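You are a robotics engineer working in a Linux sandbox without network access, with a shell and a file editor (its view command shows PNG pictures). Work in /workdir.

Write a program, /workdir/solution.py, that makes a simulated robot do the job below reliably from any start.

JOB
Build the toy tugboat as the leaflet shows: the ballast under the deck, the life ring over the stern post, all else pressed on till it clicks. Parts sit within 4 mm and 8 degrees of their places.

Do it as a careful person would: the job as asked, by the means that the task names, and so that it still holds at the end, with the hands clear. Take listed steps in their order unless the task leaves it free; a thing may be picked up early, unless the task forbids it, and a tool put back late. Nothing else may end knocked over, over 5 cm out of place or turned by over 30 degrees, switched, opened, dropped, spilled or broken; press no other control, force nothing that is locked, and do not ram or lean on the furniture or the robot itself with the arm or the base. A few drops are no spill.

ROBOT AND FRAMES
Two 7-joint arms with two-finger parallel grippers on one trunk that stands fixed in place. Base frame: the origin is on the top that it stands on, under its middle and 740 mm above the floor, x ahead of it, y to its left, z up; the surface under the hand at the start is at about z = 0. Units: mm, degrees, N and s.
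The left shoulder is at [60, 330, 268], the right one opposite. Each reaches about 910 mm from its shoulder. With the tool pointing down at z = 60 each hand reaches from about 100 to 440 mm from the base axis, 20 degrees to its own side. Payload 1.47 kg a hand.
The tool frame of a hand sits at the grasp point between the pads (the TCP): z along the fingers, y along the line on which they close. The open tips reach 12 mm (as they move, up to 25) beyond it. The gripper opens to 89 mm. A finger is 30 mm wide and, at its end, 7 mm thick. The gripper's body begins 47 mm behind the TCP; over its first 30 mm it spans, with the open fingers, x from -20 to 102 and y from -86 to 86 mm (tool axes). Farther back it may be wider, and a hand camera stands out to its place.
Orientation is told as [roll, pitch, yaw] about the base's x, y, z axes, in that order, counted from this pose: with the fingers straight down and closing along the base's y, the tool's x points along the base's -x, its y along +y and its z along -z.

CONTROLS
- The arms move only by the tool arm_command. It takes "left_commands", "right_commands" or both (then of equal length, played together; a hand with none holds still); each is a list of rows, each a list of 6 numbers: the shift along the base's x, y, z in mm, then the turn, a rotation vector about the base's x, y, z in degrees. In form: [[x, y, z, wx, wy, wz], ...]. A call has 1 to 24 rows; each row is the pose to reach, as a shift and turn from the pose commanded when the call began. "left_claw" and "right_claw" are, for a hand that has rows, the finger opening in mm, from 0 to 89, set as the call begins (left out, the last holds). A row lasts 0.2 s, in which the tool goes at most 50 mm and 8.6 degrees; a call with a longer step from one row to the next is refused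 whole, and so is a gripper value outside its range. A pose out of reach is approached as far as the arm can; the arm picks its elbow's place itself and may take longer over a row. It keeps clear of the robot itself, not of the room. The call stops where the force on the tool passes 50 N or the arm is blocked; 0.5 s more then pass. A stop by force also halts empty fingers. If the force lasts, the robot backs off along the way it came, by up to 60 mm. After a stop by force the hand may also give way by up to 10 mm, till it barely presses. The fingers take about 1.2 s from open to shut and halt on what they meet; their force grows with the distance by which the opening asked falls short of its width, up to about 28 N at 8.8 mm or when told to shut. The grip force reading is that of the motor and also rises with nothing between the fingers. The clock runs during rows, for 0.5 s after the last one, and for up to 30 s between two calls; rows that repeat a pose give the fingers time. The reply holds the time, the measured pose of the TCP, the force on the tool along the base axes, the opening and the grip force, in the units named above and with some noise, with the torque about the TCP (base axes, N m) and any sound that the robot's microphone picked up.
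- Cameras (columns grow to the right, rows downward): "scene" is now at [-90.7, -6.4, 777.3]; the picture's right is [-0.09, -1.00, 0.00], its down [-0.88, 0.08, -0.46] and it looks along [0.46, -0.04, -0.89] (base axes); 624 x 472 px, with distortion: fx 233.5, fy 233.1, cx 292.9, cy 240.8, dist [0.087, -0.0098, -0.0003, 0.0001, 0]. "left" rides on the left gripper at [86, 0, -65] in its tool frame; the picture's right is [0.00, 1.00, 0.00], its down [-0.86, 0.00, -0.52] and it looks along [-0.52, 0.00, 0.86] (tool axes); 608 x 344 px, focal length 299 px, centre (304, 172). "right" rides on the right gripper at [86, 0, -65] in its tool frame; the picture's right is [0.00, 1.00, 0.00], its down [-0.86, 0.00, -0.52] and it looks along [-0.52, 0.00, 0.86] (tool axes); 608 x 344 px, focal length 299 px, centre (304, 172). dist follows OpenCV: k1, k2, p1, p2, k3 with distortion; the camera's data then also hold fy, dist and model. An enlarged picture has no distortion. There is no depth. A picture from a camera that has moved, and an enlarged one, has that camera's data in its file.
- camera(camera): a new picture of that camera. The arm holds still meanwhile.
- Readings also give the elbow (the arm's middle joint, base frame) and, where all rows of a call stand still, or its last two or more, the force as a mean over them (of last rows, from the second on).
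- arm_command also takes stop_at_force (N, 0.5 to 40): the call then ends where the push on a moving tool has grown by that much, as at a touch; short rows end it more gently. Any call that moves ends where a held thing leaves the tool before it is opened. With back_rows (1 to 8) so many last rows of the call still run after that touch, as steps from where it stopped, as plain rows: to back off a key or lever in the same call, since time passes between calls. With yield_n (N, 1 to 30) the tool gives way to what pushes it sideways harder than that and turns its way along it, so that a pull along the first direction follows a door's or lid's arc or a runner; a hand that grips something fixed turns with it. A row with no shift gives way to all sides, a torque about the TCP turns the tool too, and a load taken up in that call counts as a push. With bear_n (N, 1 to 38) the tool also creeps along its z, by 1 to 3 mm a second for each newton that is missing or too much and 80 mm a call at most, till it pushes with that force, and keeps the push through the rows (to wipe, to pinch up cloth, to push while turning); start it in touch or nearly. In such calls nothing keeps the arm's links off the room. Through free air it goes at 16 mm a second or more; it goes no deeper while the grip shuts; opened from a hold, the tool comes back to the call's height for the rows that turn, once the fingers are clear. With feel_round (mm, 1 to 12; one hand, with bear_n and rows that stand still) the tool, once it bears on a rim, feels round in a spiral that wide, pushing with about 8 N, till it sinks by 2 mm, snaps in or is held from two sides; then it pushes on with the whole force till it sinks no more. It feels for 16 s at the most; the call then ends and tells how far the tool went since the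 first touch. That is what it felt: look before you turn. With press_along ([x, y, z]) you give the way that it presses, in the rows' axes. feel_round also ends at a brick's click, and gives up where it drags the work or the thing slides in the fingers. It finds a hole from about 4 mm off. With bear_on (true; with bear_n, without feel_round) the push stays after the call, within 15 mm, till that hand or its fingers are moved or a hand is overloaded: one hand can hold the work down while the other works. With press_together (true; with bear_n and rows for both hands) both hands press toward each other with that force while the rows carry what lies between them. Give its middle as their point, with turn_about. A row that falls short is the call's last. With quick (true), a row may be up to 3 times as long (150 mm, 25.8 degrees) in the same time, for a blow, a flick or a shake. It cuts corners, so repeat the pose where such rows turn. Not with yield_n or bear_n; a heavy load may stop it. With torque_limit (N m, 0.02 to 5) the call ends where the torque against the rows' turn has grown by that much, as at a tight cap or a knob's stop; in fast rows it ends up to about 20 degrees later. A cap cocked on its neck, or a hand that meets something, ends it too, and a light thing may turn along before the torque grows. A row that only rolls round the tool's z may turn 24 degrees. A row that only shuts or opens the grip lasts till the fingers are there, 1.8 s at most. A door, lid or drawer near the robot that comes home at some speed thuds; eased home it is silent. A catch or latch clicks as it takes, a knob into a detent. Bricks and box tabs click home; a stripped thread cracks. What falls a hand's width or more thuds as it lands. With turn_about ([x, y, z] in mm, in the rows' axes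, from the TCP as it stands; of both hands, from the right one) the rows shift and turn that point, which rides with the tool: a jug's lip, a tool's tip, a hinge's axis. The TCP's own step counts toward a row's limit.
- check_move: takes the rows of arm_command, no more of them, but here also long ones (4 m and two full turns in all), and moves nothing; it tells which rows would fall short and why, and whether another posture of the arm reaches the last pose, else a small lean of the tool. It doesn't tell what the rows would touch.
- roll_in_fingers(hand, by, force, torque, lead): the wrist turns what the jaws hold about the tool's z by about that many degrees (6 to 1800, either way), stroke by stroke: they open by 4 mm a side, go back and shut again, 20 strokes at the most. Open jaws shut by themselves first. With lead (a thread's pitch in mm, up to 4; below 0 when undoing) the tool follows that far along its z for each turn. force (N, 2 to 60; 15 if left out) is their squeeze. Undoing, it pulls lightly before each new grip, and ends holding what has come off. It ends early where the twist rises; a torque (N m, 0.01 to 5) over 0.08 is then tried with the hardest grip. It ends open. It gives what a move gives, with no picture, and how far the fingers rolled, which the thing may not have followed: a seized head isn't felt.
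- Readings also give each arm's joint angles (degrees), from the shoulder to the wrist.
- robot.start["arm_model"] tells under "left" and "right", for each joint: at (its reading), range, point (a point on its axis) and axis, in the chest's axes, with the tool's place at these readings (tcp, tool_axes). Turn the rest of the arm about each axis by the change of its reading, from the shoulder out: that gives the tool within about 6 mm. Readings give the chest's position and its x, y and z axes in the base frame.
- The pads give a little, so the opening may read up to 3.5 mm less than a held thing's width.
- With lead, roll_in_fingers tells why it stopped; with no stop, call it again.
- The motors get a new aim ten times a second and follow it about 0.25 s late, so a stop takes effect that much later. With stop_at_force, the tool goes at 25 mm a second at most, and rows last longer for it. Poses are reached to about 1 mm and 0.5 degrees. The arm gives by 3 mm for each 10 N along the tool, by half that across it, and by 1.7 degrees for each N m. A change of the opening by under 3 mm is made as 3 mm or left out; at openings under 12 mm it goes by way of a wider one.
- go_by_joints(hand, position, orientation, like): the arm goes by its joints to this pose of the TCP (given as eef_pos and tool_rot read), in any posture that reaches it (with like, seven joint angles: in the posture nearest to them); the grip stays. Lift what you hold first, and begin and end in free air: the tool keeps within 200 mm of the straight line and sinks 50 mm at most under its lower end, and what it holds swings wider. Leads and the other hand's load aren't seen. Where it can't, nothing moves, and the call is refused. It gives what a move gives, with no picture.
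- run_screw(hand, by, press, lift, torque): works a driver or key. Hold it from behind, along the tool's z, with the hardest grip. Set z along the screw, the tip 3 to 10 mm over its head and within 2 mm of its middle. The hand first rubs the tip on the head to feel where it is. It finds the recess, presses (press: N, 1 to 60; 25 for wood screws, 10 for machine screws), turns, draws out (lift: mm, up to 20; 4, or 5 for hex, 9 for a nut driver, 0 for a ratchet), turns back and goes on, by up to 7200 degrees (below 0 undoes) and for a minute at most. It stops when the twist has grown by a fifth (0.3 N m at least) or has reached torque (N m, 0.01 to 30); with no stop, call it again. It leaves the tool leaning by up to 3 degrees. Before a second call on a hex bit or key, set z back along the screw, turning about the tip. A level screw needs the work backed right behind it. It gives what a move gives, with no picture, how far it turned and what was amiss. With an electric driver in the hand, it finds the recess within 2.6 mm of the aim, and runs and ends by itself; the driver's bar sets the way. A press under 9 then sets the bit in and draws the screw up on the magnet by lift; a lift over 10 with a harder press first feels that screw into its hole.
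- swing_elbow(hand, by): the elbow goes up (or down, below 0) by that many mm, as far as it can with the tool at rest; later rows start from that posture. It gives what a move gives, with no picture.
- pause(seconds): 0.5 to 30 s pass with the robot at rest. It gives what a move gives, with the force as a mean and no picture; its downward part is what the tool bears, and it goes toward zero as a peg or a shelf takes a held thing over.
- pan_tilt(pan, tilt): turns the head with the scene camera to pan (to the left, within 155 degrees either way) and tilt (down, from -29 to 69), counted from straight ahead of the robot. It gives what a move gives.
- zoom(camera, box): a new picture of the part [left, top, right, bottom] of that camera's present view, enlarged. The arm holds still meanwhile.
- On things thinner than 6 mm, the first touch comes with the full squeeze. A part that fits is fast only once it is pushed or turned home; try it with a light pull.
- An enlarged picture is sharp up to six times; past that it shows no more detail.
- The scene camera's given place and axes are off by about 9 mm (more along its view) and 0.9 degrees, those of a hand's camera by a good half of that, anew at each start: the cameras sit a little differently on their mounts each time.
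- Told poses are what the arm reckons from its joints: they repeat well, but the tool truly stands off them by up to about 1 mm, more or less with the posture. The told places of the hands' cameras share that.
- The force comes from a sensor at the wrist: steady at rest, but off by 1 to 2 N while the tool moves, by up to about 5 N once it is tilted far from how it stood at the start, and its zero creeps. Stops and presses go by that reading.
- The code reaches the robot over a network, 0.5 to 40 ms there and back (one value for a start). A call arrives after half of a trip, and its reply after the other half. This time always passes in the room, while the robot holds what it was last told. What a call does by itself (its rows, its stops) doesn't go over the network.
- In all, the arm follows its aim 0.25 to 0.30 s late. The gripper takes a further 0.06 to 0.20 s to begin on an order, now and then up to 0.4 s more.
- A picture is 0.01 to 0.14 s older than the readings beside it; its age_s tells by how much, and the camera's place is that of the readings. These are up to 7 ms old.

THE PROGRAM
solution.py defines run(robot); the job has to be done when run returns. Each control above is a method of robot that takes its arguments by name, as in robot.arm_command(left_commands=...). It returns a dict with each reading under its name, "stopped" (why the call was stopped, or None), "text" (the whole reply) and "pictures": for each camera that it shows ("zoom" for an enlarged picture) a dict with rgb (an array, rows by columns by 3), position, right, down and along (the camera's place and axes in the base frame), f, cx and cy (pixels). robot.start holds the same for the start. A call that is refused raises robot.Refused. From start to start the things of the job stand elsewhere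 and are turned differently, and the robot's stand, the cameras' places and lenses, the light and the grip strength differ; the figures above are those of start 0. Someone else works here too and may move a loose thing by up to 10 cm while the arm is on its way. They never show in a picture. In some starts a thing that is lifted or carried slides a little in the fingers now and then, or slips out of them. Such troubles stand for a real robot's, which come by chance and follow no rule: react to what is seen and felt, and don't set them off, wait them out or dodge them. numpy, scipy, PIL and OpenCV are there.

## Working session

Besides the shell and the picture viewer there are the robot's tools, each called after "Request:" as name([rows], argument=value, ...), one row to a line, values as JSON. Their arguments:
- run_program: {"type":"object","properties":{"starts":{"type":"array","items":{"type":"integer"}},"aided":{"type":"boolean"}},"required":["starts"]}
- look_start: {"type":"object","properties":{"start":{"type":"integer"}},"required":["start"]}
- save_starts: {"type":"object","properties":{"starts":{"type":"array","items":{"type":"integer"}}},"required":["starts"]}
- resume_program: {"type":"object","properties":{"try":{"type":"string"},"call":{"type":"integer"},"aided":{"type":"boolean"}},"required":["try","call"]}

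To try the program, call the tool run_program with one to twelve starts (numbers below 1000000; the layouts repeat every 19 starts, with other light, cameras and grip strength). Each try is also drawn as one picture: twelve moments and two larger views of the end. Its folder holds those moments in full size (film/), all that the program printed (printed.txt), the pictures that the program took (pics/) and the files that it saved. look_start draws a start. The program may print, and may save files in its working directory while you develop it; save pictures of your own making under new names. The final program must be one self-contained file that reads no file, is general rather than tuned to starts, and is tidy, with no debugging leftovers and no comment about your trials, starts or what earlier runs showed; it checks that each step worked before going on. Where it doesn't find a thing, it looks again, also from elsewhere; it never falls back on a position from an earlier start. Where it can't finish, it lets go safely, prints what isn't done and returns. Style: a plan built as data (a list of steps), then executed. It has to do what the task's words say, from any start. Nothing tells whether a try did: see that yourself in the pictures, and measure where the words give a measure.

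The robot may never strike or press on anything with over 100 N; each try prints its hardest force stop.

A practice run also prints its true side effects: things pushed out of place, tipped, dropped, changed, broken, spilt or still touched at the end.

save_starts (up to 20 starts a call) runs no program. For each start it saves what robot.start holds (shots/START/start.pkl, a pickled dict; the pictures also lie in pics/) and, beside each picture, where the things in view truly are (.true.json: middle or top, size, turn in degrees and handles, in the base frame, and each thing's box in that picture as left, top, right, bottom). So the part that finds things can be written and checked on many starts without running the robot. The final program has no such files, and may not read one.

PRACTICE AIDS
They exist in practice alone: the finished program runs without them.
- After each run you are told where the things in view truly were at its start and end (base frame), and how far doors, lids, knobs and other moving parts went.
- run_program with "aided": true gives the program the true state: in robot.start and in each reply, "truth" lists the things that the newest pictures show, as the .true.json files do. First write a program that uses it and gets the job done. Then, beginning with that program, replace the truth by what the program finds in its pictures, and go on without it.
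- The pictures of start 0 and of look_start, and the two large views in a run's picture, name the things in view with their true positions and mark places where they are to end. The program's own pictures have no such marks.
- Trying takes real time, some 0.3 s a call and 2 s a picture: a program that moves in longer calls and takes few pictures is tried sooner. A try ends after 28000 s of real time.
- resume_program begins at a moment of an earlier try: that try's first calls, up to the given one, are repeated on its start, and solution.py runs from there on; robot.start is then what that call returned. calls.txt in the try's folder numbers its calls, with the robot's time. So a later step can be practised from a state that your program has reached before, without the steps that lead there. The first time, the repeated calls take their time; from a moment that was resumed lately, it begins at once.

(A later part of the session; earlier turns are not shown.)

View /workdir/pics/m0.png

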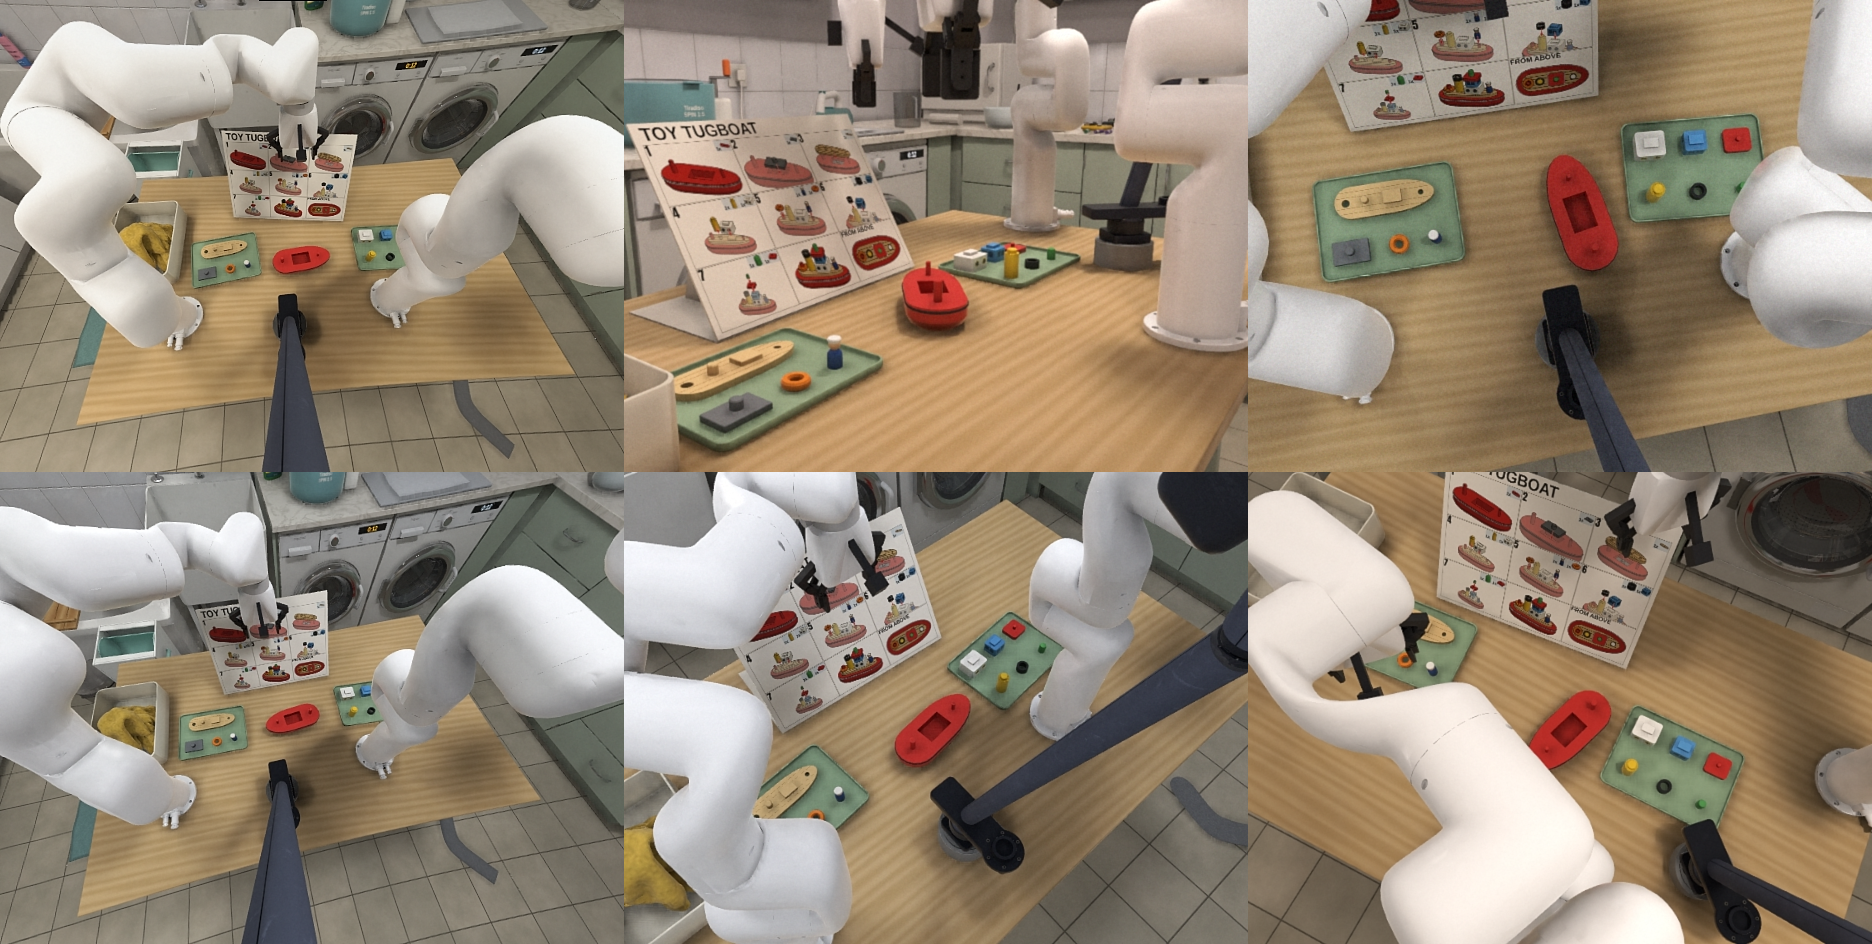

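View /workdir/pics/m6.png

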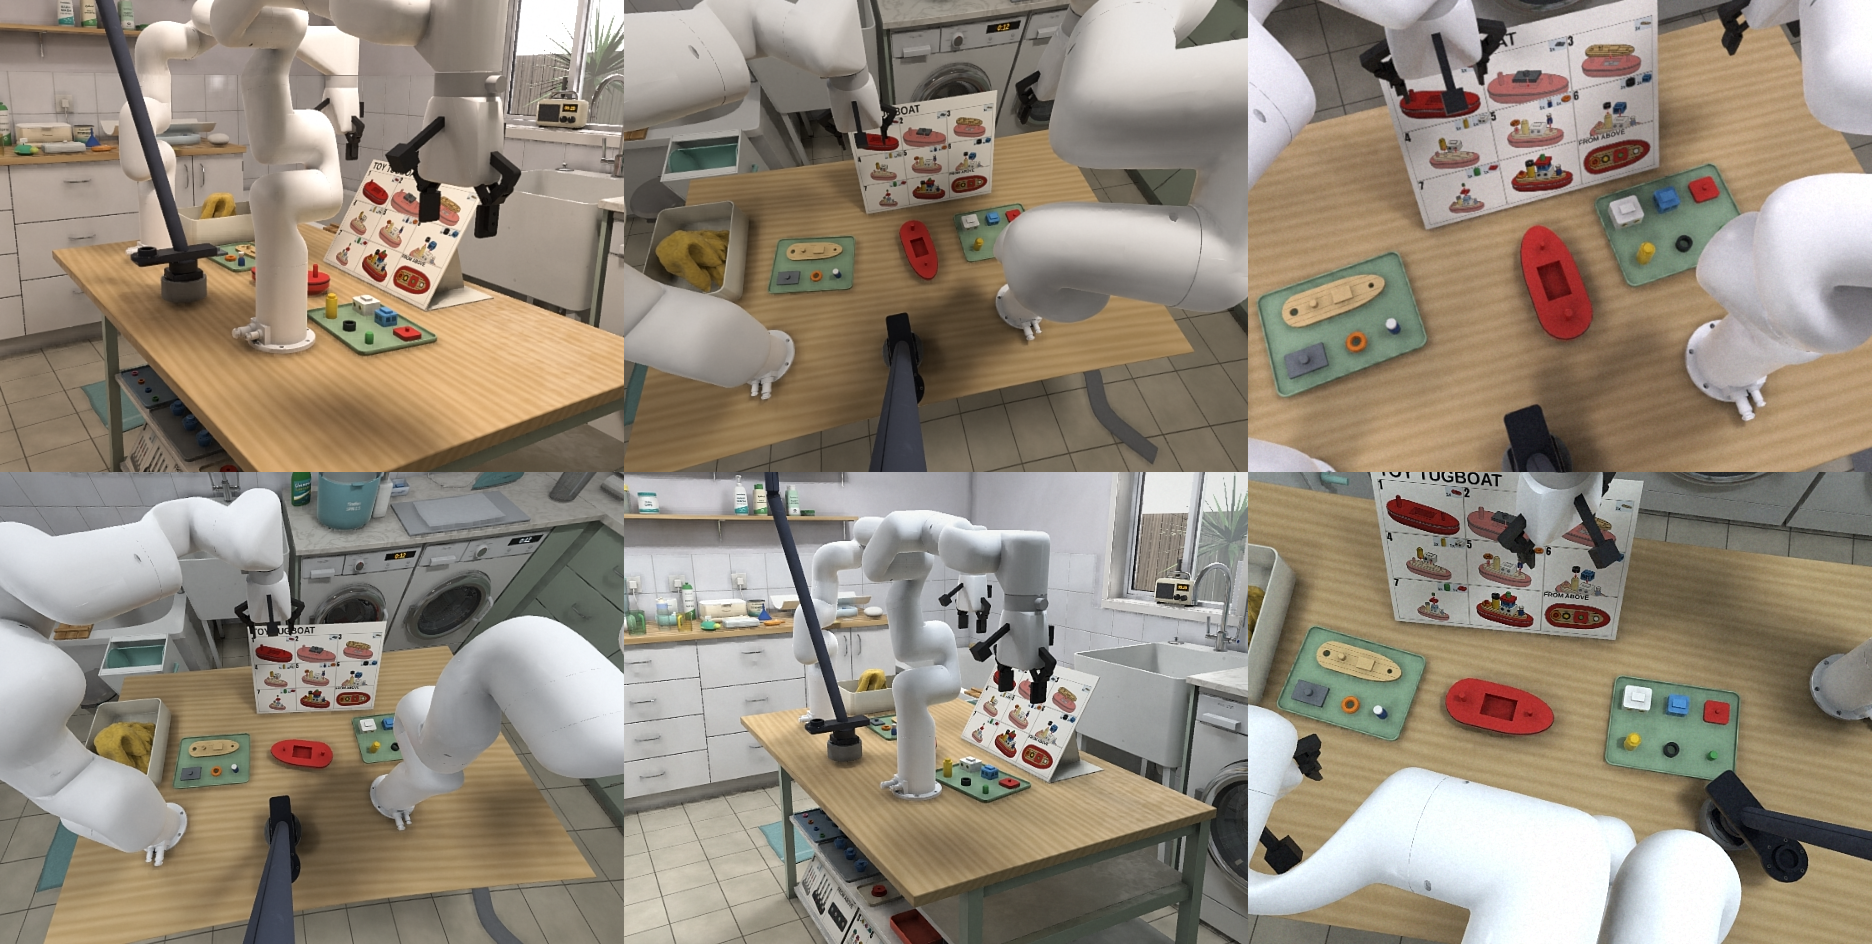

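View /workdir/pics/m12.png

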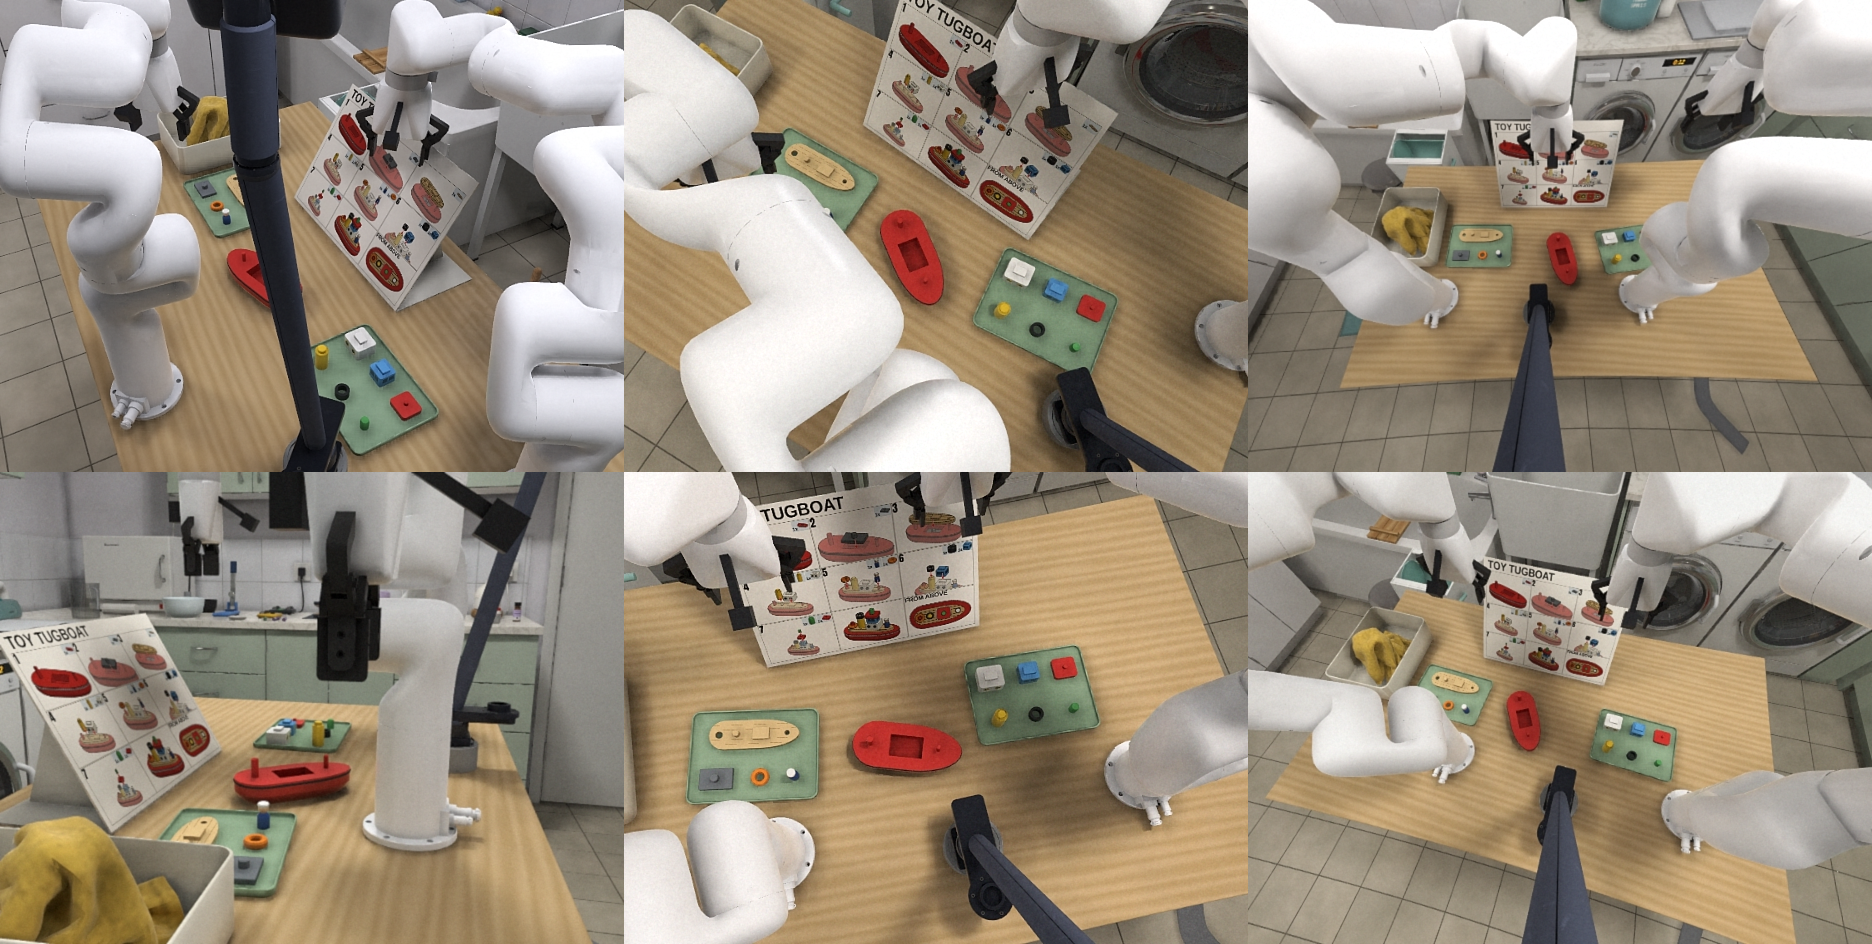

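```bash
cd /workdir; cat > show.py <<'E'
import pickle,json,numpy as np,cv2
for i in range(15,19):
    s=pickle.load(open(f'shots/{i}/start.pkl','rb'))
    T={}
    for c in ['scene','left','right']:
        for t in json.load(open(f'shots/{i}/pics/000_{c}.true.json'))['things']: T[t['name']]=t
    print(i,s['left_eef_pos'],s['right_eef_pos'],s.get('head pan, tilt'),s['pictures']['scene']['position'])
    for n,t in T.items():
        if 'size' not in t: print(t)
        elif 'tray' in n or 'hull' in n or 'leaf' in n or 'deck' in n or 'cabin' in n: print('    ',n,t['centre'],t['yaw'])
E
python3 show.py
```

```text
15 [99.0, 728.8, 297.1] [462.8, 3.2, 348.7] None [  43.7 1176.5  348.7]
     tugboat hull [245.0, 212.0, 33.0] -145.0
     tugboat deck [330.0, 445.0, 15.0] -85.0
     tugboat cabin [335.0, -70.0, 20.0] -92.0
     tugboat leaflet [536.0, 214.0, 133.0] -93.0
{'name': 'yellow t-shirt', 'centre': [359.0, 699.0, 42.0], 'corners': [[254.0, 640.0, 11.0], [443.0, 652.0, 10.0], [466.0, 765.0, 11.0], [335.0, 770.0, 14.0]], 'top_z': 136.0, 'own_corners': [[359.0, 773.0, 5.0], [373.0, 700.0, 5.0], [266.0, 646.0, 5.0], [444.0, 749.0, 5.0]], 'lies_open': 0.19, 'neck': [350.0, 620.0, 11.0]}
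     cabin tray [293.0, -141.0, 6.0] -92.0
16 [392.3, 244.9, 321.4] [496.7, -64.2, 263.1] None [ -21.5  110.7 1000.5]
     tugboat hull [192.0, 73.0, 33.0] -108.0
     tugboat deck [281.0, 340.0, 15.0] -100.0
     tugboat cabin [293.0, -109.0, 20.0] -93.0
     tugboat leaflet [505.0, 90.0, 133.0] -90.0
     deck tray [244.0, 346.0, 6.0] -100.0
     cabin tray [249.0, -179.0, 6.0] -93.0
17 [391.8, 351.7, 287.5] [388.7, -45.4, 310.3] [13.3, 65.6] [-95.9  15.2 772.3]
     tugboat hull [202.0, 153.0, 33.0] -152.0
     tugboat deck [278.0, 409.0, 15.0] -93.0
     tugboat cabin [265.0, -107.0, 20.0] -93.0
     tugboat leaflet [495.0, 147.0, 133.0] -91.0
     deck tray [240.0, 410.0, 6.0] -93.0
     cabin tray [222.0, -177.0, 6.0] -93.0
{'name': 'yellow t-shirt', 'centre': [309.0, 650.0, 42.0], 'corners': [[204.0, 590.0, 11.0], [392.0, 602.0, 10.0], [416.0, 715.0, 11.0], [285.0, 720.0, 14.0]], 'top_z': 136.0, 'own_corners': [[308.0, 723.0, 5.0], [323.0, 650.0, 5.0], [215.0, 596.0, 5.0], [394.0, 699.0, 5.0]], 'lies_open': 0.19, 'neck': [300.0, 570.0, 11.0]}
18 [462.1, 23.0, 351.3] [395.2, -462.2, 324.9] [-2.0, 65.2] [-94.1  -2.3 774.2]
     tugboat hull [251.0, -114.0, 33.0] 0.0
     tugboat deck [330.0, 205.0, 15.0] -92.0
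     tugboat cabin [314.0, -267.0, 20.0] -85.0
     tugboat leaflet [541.0, 12.0, 133.0] -88.0
     cabin tray [281.0, -342.0, 6.0] -85.0
     deck tray [292.0, 205.0, 6.0] -92.0
```

```bash
cd /workdir; cat > solution.py <<'E'
import numpy as np, cv2
def proj(p,X):
    d=np.array(X,float)-p['position']
    z=d@p['along']
    return p['cx']+p['f']*(d@p['right'])/z, p['cy']+p['f']*(d@p['down'])/z
def run(robot):
    s=robot.start
    print(s.keys())
    print(s['truth'])
    p=s['pictures']['scene']
    T={t['name']:t for t in s['truth']}
    for n,t in T.items():
        if 'box' in t and 'leaflet' in n:
            l,tp,r,b=t['box']
            print(t)
            w=(r-l)/3;h=(b-tp)/3
            for i in range(3):
                for j in range(3):
                    rr=robot.zoom(camera='scene',box=[int(max(0,l+j*w-10)),int(max(0,tp+i*h-8)),int(l+(j+1)*w+10),int(tp+(i+1)*h+8)])
    print(rr['text'])
    print({k:(v if k!='rgb' else v.shape) for k,v in rr['pictures']['zoom'].items()})
    print(rr.keys())
E
```

```text
(no output)
```

Request:
run_program(starts=[1], aided=true)

```text
start 1: the program crashed; ended at 0 s after 0 calls; force stops 0; side effects: none; picture: runs/002_start1/film.png
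truly, at the start (base frame, mm): tugboat hull middle [384.0, 196.0, 33.0], turned -94.0 degrees; ballast block middle [626.0, 474.0, 13.0], turned -135.0 degrees; life ring middle [572.0, 420.0, 9.0], turned -135.0 degrees; tugboat deck middle [637.0, 372.0, 15.0], turned -135.0 degrees; tugboat cabin middle [283.0, 4.0, 20.0], turned -137.0 degrees; wheelhouse middle [229.0, -46.0, 19.0], turned -137.0 degrees; wheelhouse roof middle [176.0, -95.0, 13.0], turned -137.0 degrees; roof lamp middle [121.0, -34.0, 15.0], turned -137.0 degrees; tugboat funnel middle [227.0, 64.0, 29.0], turned -137.0 degrees; funnel top middle [174.0, 15.0, 11.0], turned -137.0 degrees; toy sailor middle [529.0, 377.0, 22.0], turned -135.0 degrees; tugboat leaflet middle [593.0, 62.0, 133.0], turned -134.0 degrees; deck tray middle [610.0, 398.0, 6.0], turned -135.0 degrees; cabin tray middle [203.0, -16.0, 6.0], turned -137.0 degrees
truly, at the end (base frame, mm): tugboat hull middle [384.0, 196.0, 33.0], turned -94.0 degrees; ballast block middle [626.0, 474.0, 13.0], turned -135.0 degrees; life ring middle [572.0, 420.0, 9.0], turned -135.0 degrees; tugboat deck middle [637.0, 372.0, 15.0], turned -135.0 degrees; tugboat cabin middle [283.0, 4.0, 20.0], turned -137.0 degrees; wheelhouse middle [229.0, -46.0, 19.0], turned -137.0 degrees; wheelhouse roof middle [176.0, -95.0, 13.0], turned -137.0 degrees; roof lamp middle [121.0, -34.0, 15.0], turned -137.0 degrees; tugboat funnel middle [227.0, 64.0, 29.0], turned -137.0 degrees; funnel top middle [174.0, 15.0, 11.0], turned -137.0 degrees; toy sailor middle [529.0, 377.0, 22.0], turned -135.0 degrees; tugboat leaflet middle [593.0, 62.0, 133.0], turned -134.0 degrees; deck tray middle [610.0, 398.0, 6.0], turned -135.0 degrees;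 cabin tray middle [203.0, -16.0, 6.0], turned -137.0 degrees
t_finger_gap', 'right_grasp_force', 'right_joint angles', 'right_elbow', 'chest position', 'chest axes', 'truth', 'pictures', 'arm_model'])
[{'name': 'tugboat hull', 'centre': [384.0, 196.0, 33.0], 'size': [196.0, 84.0, 66.0], 'yaw': -94.0, 'tilt': 0, 'foot_top_z': [0.0, 66.0]}, {'name': 'ballast block', 'centre': [626.0, 474.0, 13.0], 'size': [58.0, 38.0, 18.0], 'yaw': -135.0, 'tilt': 0, 'foot_top_z': [4.0, 23.0]}, {'name': 'life ring', 'centre': [572.0, 420.0, 9.0], 'size': [32.0, 30.0, 10.0], 'yaw': -135.0, 'tilt': 0, 'foot_top_z': [4.0, 14.0]}, {'name': 'tugboat deck', 'centre': [637.0, 372.0, 15.0], 'size': [162.0, 54.0, 21.0], 'yaw': -135.0, 'tilt': 0, 'foot_top_z': [4.0, 25.0]}, {'name': 'tugboat cabin', 'centre': [283.0, 4.0, 20.0], 'size': [48.0, 42.0, 32.0], 'yaw': -137.0, 'tilt': 0, 'foot_top_z': [4.0, 36.0]}, {'name': 'wheelhouse', 'centre': [229.0, -46.0, 19.0], 'size': [36.0, 34.0, 30.0], 'yaw': -137.0, 'tilt': 0, 'foot_top_z': [4.0, 34.0]}, {'name': 'wheelhouse roof', 'centre': [176.0, -95.0, 13.0], 'size': [44.0, 40.0, 18.0], 'yaw': -137.0, 'tilt': 0, 'foot_top_z': [4.0, 22.0]}, {'name': 'roof lamp', 'centre': [121.0, -34.0, 15.0], 'size': [16.0, 16.0, 22.0], 'yaw': -137.0, 'tilt': 0, 'foot_top_z': [4.0, 26.0]}, {'name': 'tugboat funnel', 'centre': [227.0, 64.0, 29.0], 'size': [24.0, 24.0, 49.0], 'yaw': -137.0, 'tilt': 0, 'foot_top_z': [4.0, 53.0]}, {'name': 'funnel top', 'centre': [174.0, 15.0, 11.0], 'size': [26.0, 25.0, 14.0], 'yaw': -137.0, 'tilt': 0, 'foot_top_z': [4.0, 18.0]}, {'name': 'toy sailor', 'centre': [529.0, 377.0, 22.0], 'size': [18.0, 18.0, 36.0], 'yaw': -135.0, 'tilt': 0, 'foot_top_z': [4.0, 40.0]}, {'name': 'tugboat leaflet', 'centre': [593.0, 62.0, 133.0], 'size': [420.0, 193.0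, 265.0], 'yaw': -134.0, 'tilt': 0, 'foot_top_z': [0.0, 265.0]}, {'name': 'deck tray', 'centre': [610.0, 398.0, 6.0], 'size': [230.0, 170.0, 11.0], 'yaw': -135.0, 'tilt': 0, 'foot_top_z': [0.0, 11.0]}, {'name': 'cabin tray', 'centre': [203.0, -16.0, 6.0], 'size': [230.0, 170.0, 11.0], 'yaw': -137.0, 'tilt': 0, 'foot_top_z': [0.0, 11.0]}]
Traceback (most recent call last):
  File "solution.py", line 20, in run
    print(rr['text'])
          ^^
UnboundLocalError: cannot access local variable 'rr' where it is not associated with a value
```

Request:
look_start(start=2)

```text
clock: 0.0
left_eef_pos: [462.1, 18.7, 280.4]
left_tool_rot: [0.1, 0.0, 0.0]
left_force: [0.0, 0.0, 0.0]
left_torque: [0.0, 0.0, 0.0]
left_finger_gap: 89.0
left_grasp_force: 0.1
left_joint angles: [23.0, 6.2, 15.6, 101.1, -1.8, 73.0, -141.0]
left_elbow: [130.0, 284.9, 554.0]
right_eef_pos: [403.6, -344.1, 310.2]
right_tool_rot: [-0.1, 0.0, 0.0]
right_force: [0.0, 0.0, 0.0]
right_torque: [0.0, 0.0, 0.0]
right_finger_gap: 89.0
right_grasp_force: 0.1
right_joint angles: [-54.1, -36.3, 38.8, 127.5, 21.9, 82.8, 156.0]
right_elbow: [4.0, -197.0, 528.1]
chest position: [0.1, -0.1, 267.9]
chest axes: [[1.0, 0.0, 0.0], [0.0, 1.0, 0.0], [0.0, 0.0, 1.0]]
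pictures: runs/003_start2/pics/000_scene.png, runs/003_start2/pics/000_right.png, runs/003_start2/pics/000_left.png
```

View /workdir/runs/003_start2/pics/000_scene.png

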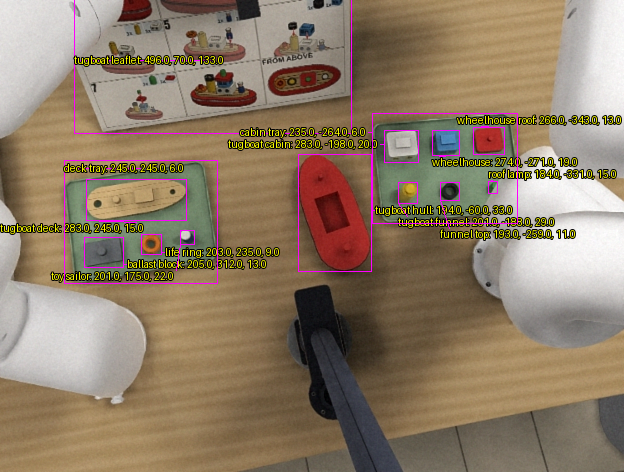

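```bash
cd /workdir; cat > solution.py <<'E'
import numpy as np, cv2
def run(robot):
    for b in [[0,110,110,200],[100,110,210,200],[170,110,280,200],[30,190,140,270],[130,180,240,260],[200,170,310,250],[80,250,190,330],[150,220,260,300],[210,210,320,290],[260,250,370,335],[310,230,460,300],[40,330,180,410],[60,370,200,450],[170,320,260,400]]:
        rr=robot.zoom(camera='scene',box=b)
    print(rr['text'])
    print({k:(v if k!='rgb' else v.shape) for k,v in rr['pictures']['zoom'].items()})
    print(rr.keys())
E
```

```text
(no output)
```

Request:
run_program(starts=[1], aided=true)

```text
start 1: the program ran to its end; ended at 1 s after 14 calls; force stops 0; side effects: none; picture: runs/004_start1/film.png
truly, at the start (base frame, mm): tugboat hull middle [384.0, 196.0, 33.0], turned -94.0 degrees; ballast block middle [626.0, 474.0, 13.0], turned -135.0 degrees; life ring middle [572.0, 420.0, 9.0], turned -135.0 degrees; tugboat deck middle [637.0, 372.0, 15.0], turned -135.0 degrees; tugboat cabin middle [283.0, 4.0, 20.0], turned -137.0 degrees; wheelhouse middle [229.0, -46.0, 19.0], turned -137.0 degrees; wheelhouse roof middle [176.0, -95.0, 13.0], turned -137.0 degrees; roof lamp middle [121.0, -34.0, 15.0], turned -137.0 degrees; tugboat funnel middle [227.0, 64.0, 29.0], turned -137.0 degrees; funnel top middle [174.0, 15.0, 11.0], turned -137.0 degrees; toy sailor middle [529.0, 377.0, 22.0], turned -135.0 degrees; tugboat leaflet middle [593.0, 62.0, 133.0], turned -134.0 degrees; deck tray middle [610.0, 398.0, 6.0], turned -135.0 degrees; cabin tray middle [203.0, -16.0, 6.0], turned -137.0 degrees
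truly, at the end (base frame, mm): tugboat hull middle [384.0, 196.0, 33.0], turned -94.0 degrees; ballast block middle [626.0, 474.0, 13.0], turned -135.0 degrees; life ring middle [572.0, 420.0, 9.0], turned -135.0 degrees; tugboat deck middle [637.0, 372.0, 15.0], turned -135.0 degrees; tugboat cabin middle [283.0, 4.0, 20.0], turned -137.0 degrees; wheelhouse middle [229.0, -46.0, 19.0], turned -137.0 degrees; wheelhouse roof middle [176.0, -95.0, 13.0], turned -137.0 degrees; roof lamp middle [121.0, -34.0, 15.0], turned -137.0 degrees; tugboat funnel middle [227.0, 64.0, 29.0], turned -137.0 degrees; funnel top middle [174.0, 15.0, 11.0], turned -137.0 degrees; toy sailor middle [529.0, 377.0, 22.0], turned -135.0 degrees; tugboat leaflet middle [593.0, 62.0, 133.0], turned -134.0 degrees; deck tray middle [610.0, 398.0, 6.0], turned -135.0 degrees; cabin tray middle [203.0, -16.0, 6.0], turned -137.0 degrees
5.92 times; it has an f, cx and cy of its own
{'position': array([ 542.2, 1073.4,  317.6]), 'right': array([-0.9906,  0.1367,  0.    ]), 'down': array([ 0.0331,  0.2401, -0.9702]), 'along': array([-0.1327, -0.9611, -0.2424]), 'f': 3838.1, 'cx': 770.8, 'cy': -467.4, 'age_s': 0.035, 'rgb': (471, 624, 3)}
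dict_keys(['stopped', 'text', '5.92 times; it has an f, cx and cy of its own', 'truth', 'pictures'])
```

```bash
cd /workdir; ls -R runs/004_start1 | head -60; cat runs/004_start1/calls.txt; cat > mont.py <<'E'
import sys,cv2,numpy as np
def mont(files,out,cols=3,w=624,h=None):
    ims=[cv2.imread(f) if isinstance(f,str) else f for f in files]
    if h is None: h=max(int(i.shape[0]*w/i.shape[1]) for i in ims)
    o=[]
    for f,i in zip(files,ims):
        s=min(w/i.shape[1],h/i.shape[0]); i=cv2.resize(i,None,fx=s,fy=s,interpolation=cv2.INTER_AREA if s<1 else cv2.INTER_CUBIC)
        c=np.zeros((h,w,3),np.uint8); c[:i.shape[0],:i.shape[1]]=i[:h,:w]
        if isinstance(f,str): cv2.putText(c,f.split('/')[-1][:-4],(3,14),0,0.45,(0,255,255),1)
        o.append(c)
    while len(o)%cols:o.append(o[0]*0)
    cv2.imwrite(out,np.vstack([np.hstack(o[k:k+cols]) for k in range(0,len(o),cols)]))
if __name__=='__main__':
    mont(sys.argv[4:],sys.argv[1],int(sys.argv[2]),int(sys.argv[3]))
E
python3 mont.py pics/a.png 3 624 $(ls runs/004_start1/pics/*zoom*.png | head -9);python3 mont.py pics/b.png 3 624 $(ls runs/004_start1/pics/*zoom*.png | tail -5)
```

```text
runs/004_start1:
calls.txt
film
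film.png
pics
printed.txt
solution.py

runs/004_start1/film:
00_0s.png
01_0s.png
02_0s.png
03_0s.png
04_0s.png
05_0s.png
06_1s.png
07_1s.png
08_1s.png
09_1s.png
10_1s.png
11_1s.png

runs/004_start1/pics:
000_left.json
000_left.png
000_right.json
000_right.png
000_scene.json
000_scene.png
001_zoom.json
001_zoom.png
002_zoom.json
002_zoom.png
003_zoom.json
003_zoom.png
004_zoom.json
004_zoom.png
005_zoom.json
005_zoom.png
006_zoom.json
006_zoom.png
007_zoom.json
007_zoom.png
008_zoom.json
008_zoom.png
009_zoom.json
009_zoom.png
010_zoom.json
010_zoom.png
011_zoom.json
011_zoom.png
012_zoom.json
012_zoom.png
013_zoom.json
013_zoom.png
014_zoom.json
014_zoom.png
1 0.1 s zoom
2 0.1 s zoom
3 0.1 s zoom
4 0.2 s zoom
5 0.2 s zoom
6 0.3 s zoom
7 0.3 s zoom
8 0.3 s zoom
9 0.4 s zoom
10 0.4 s zoom
11 0.5 s zoom
12 0.5 s zoom
13 0.5 s zoom
14 0.6 s zoom
```

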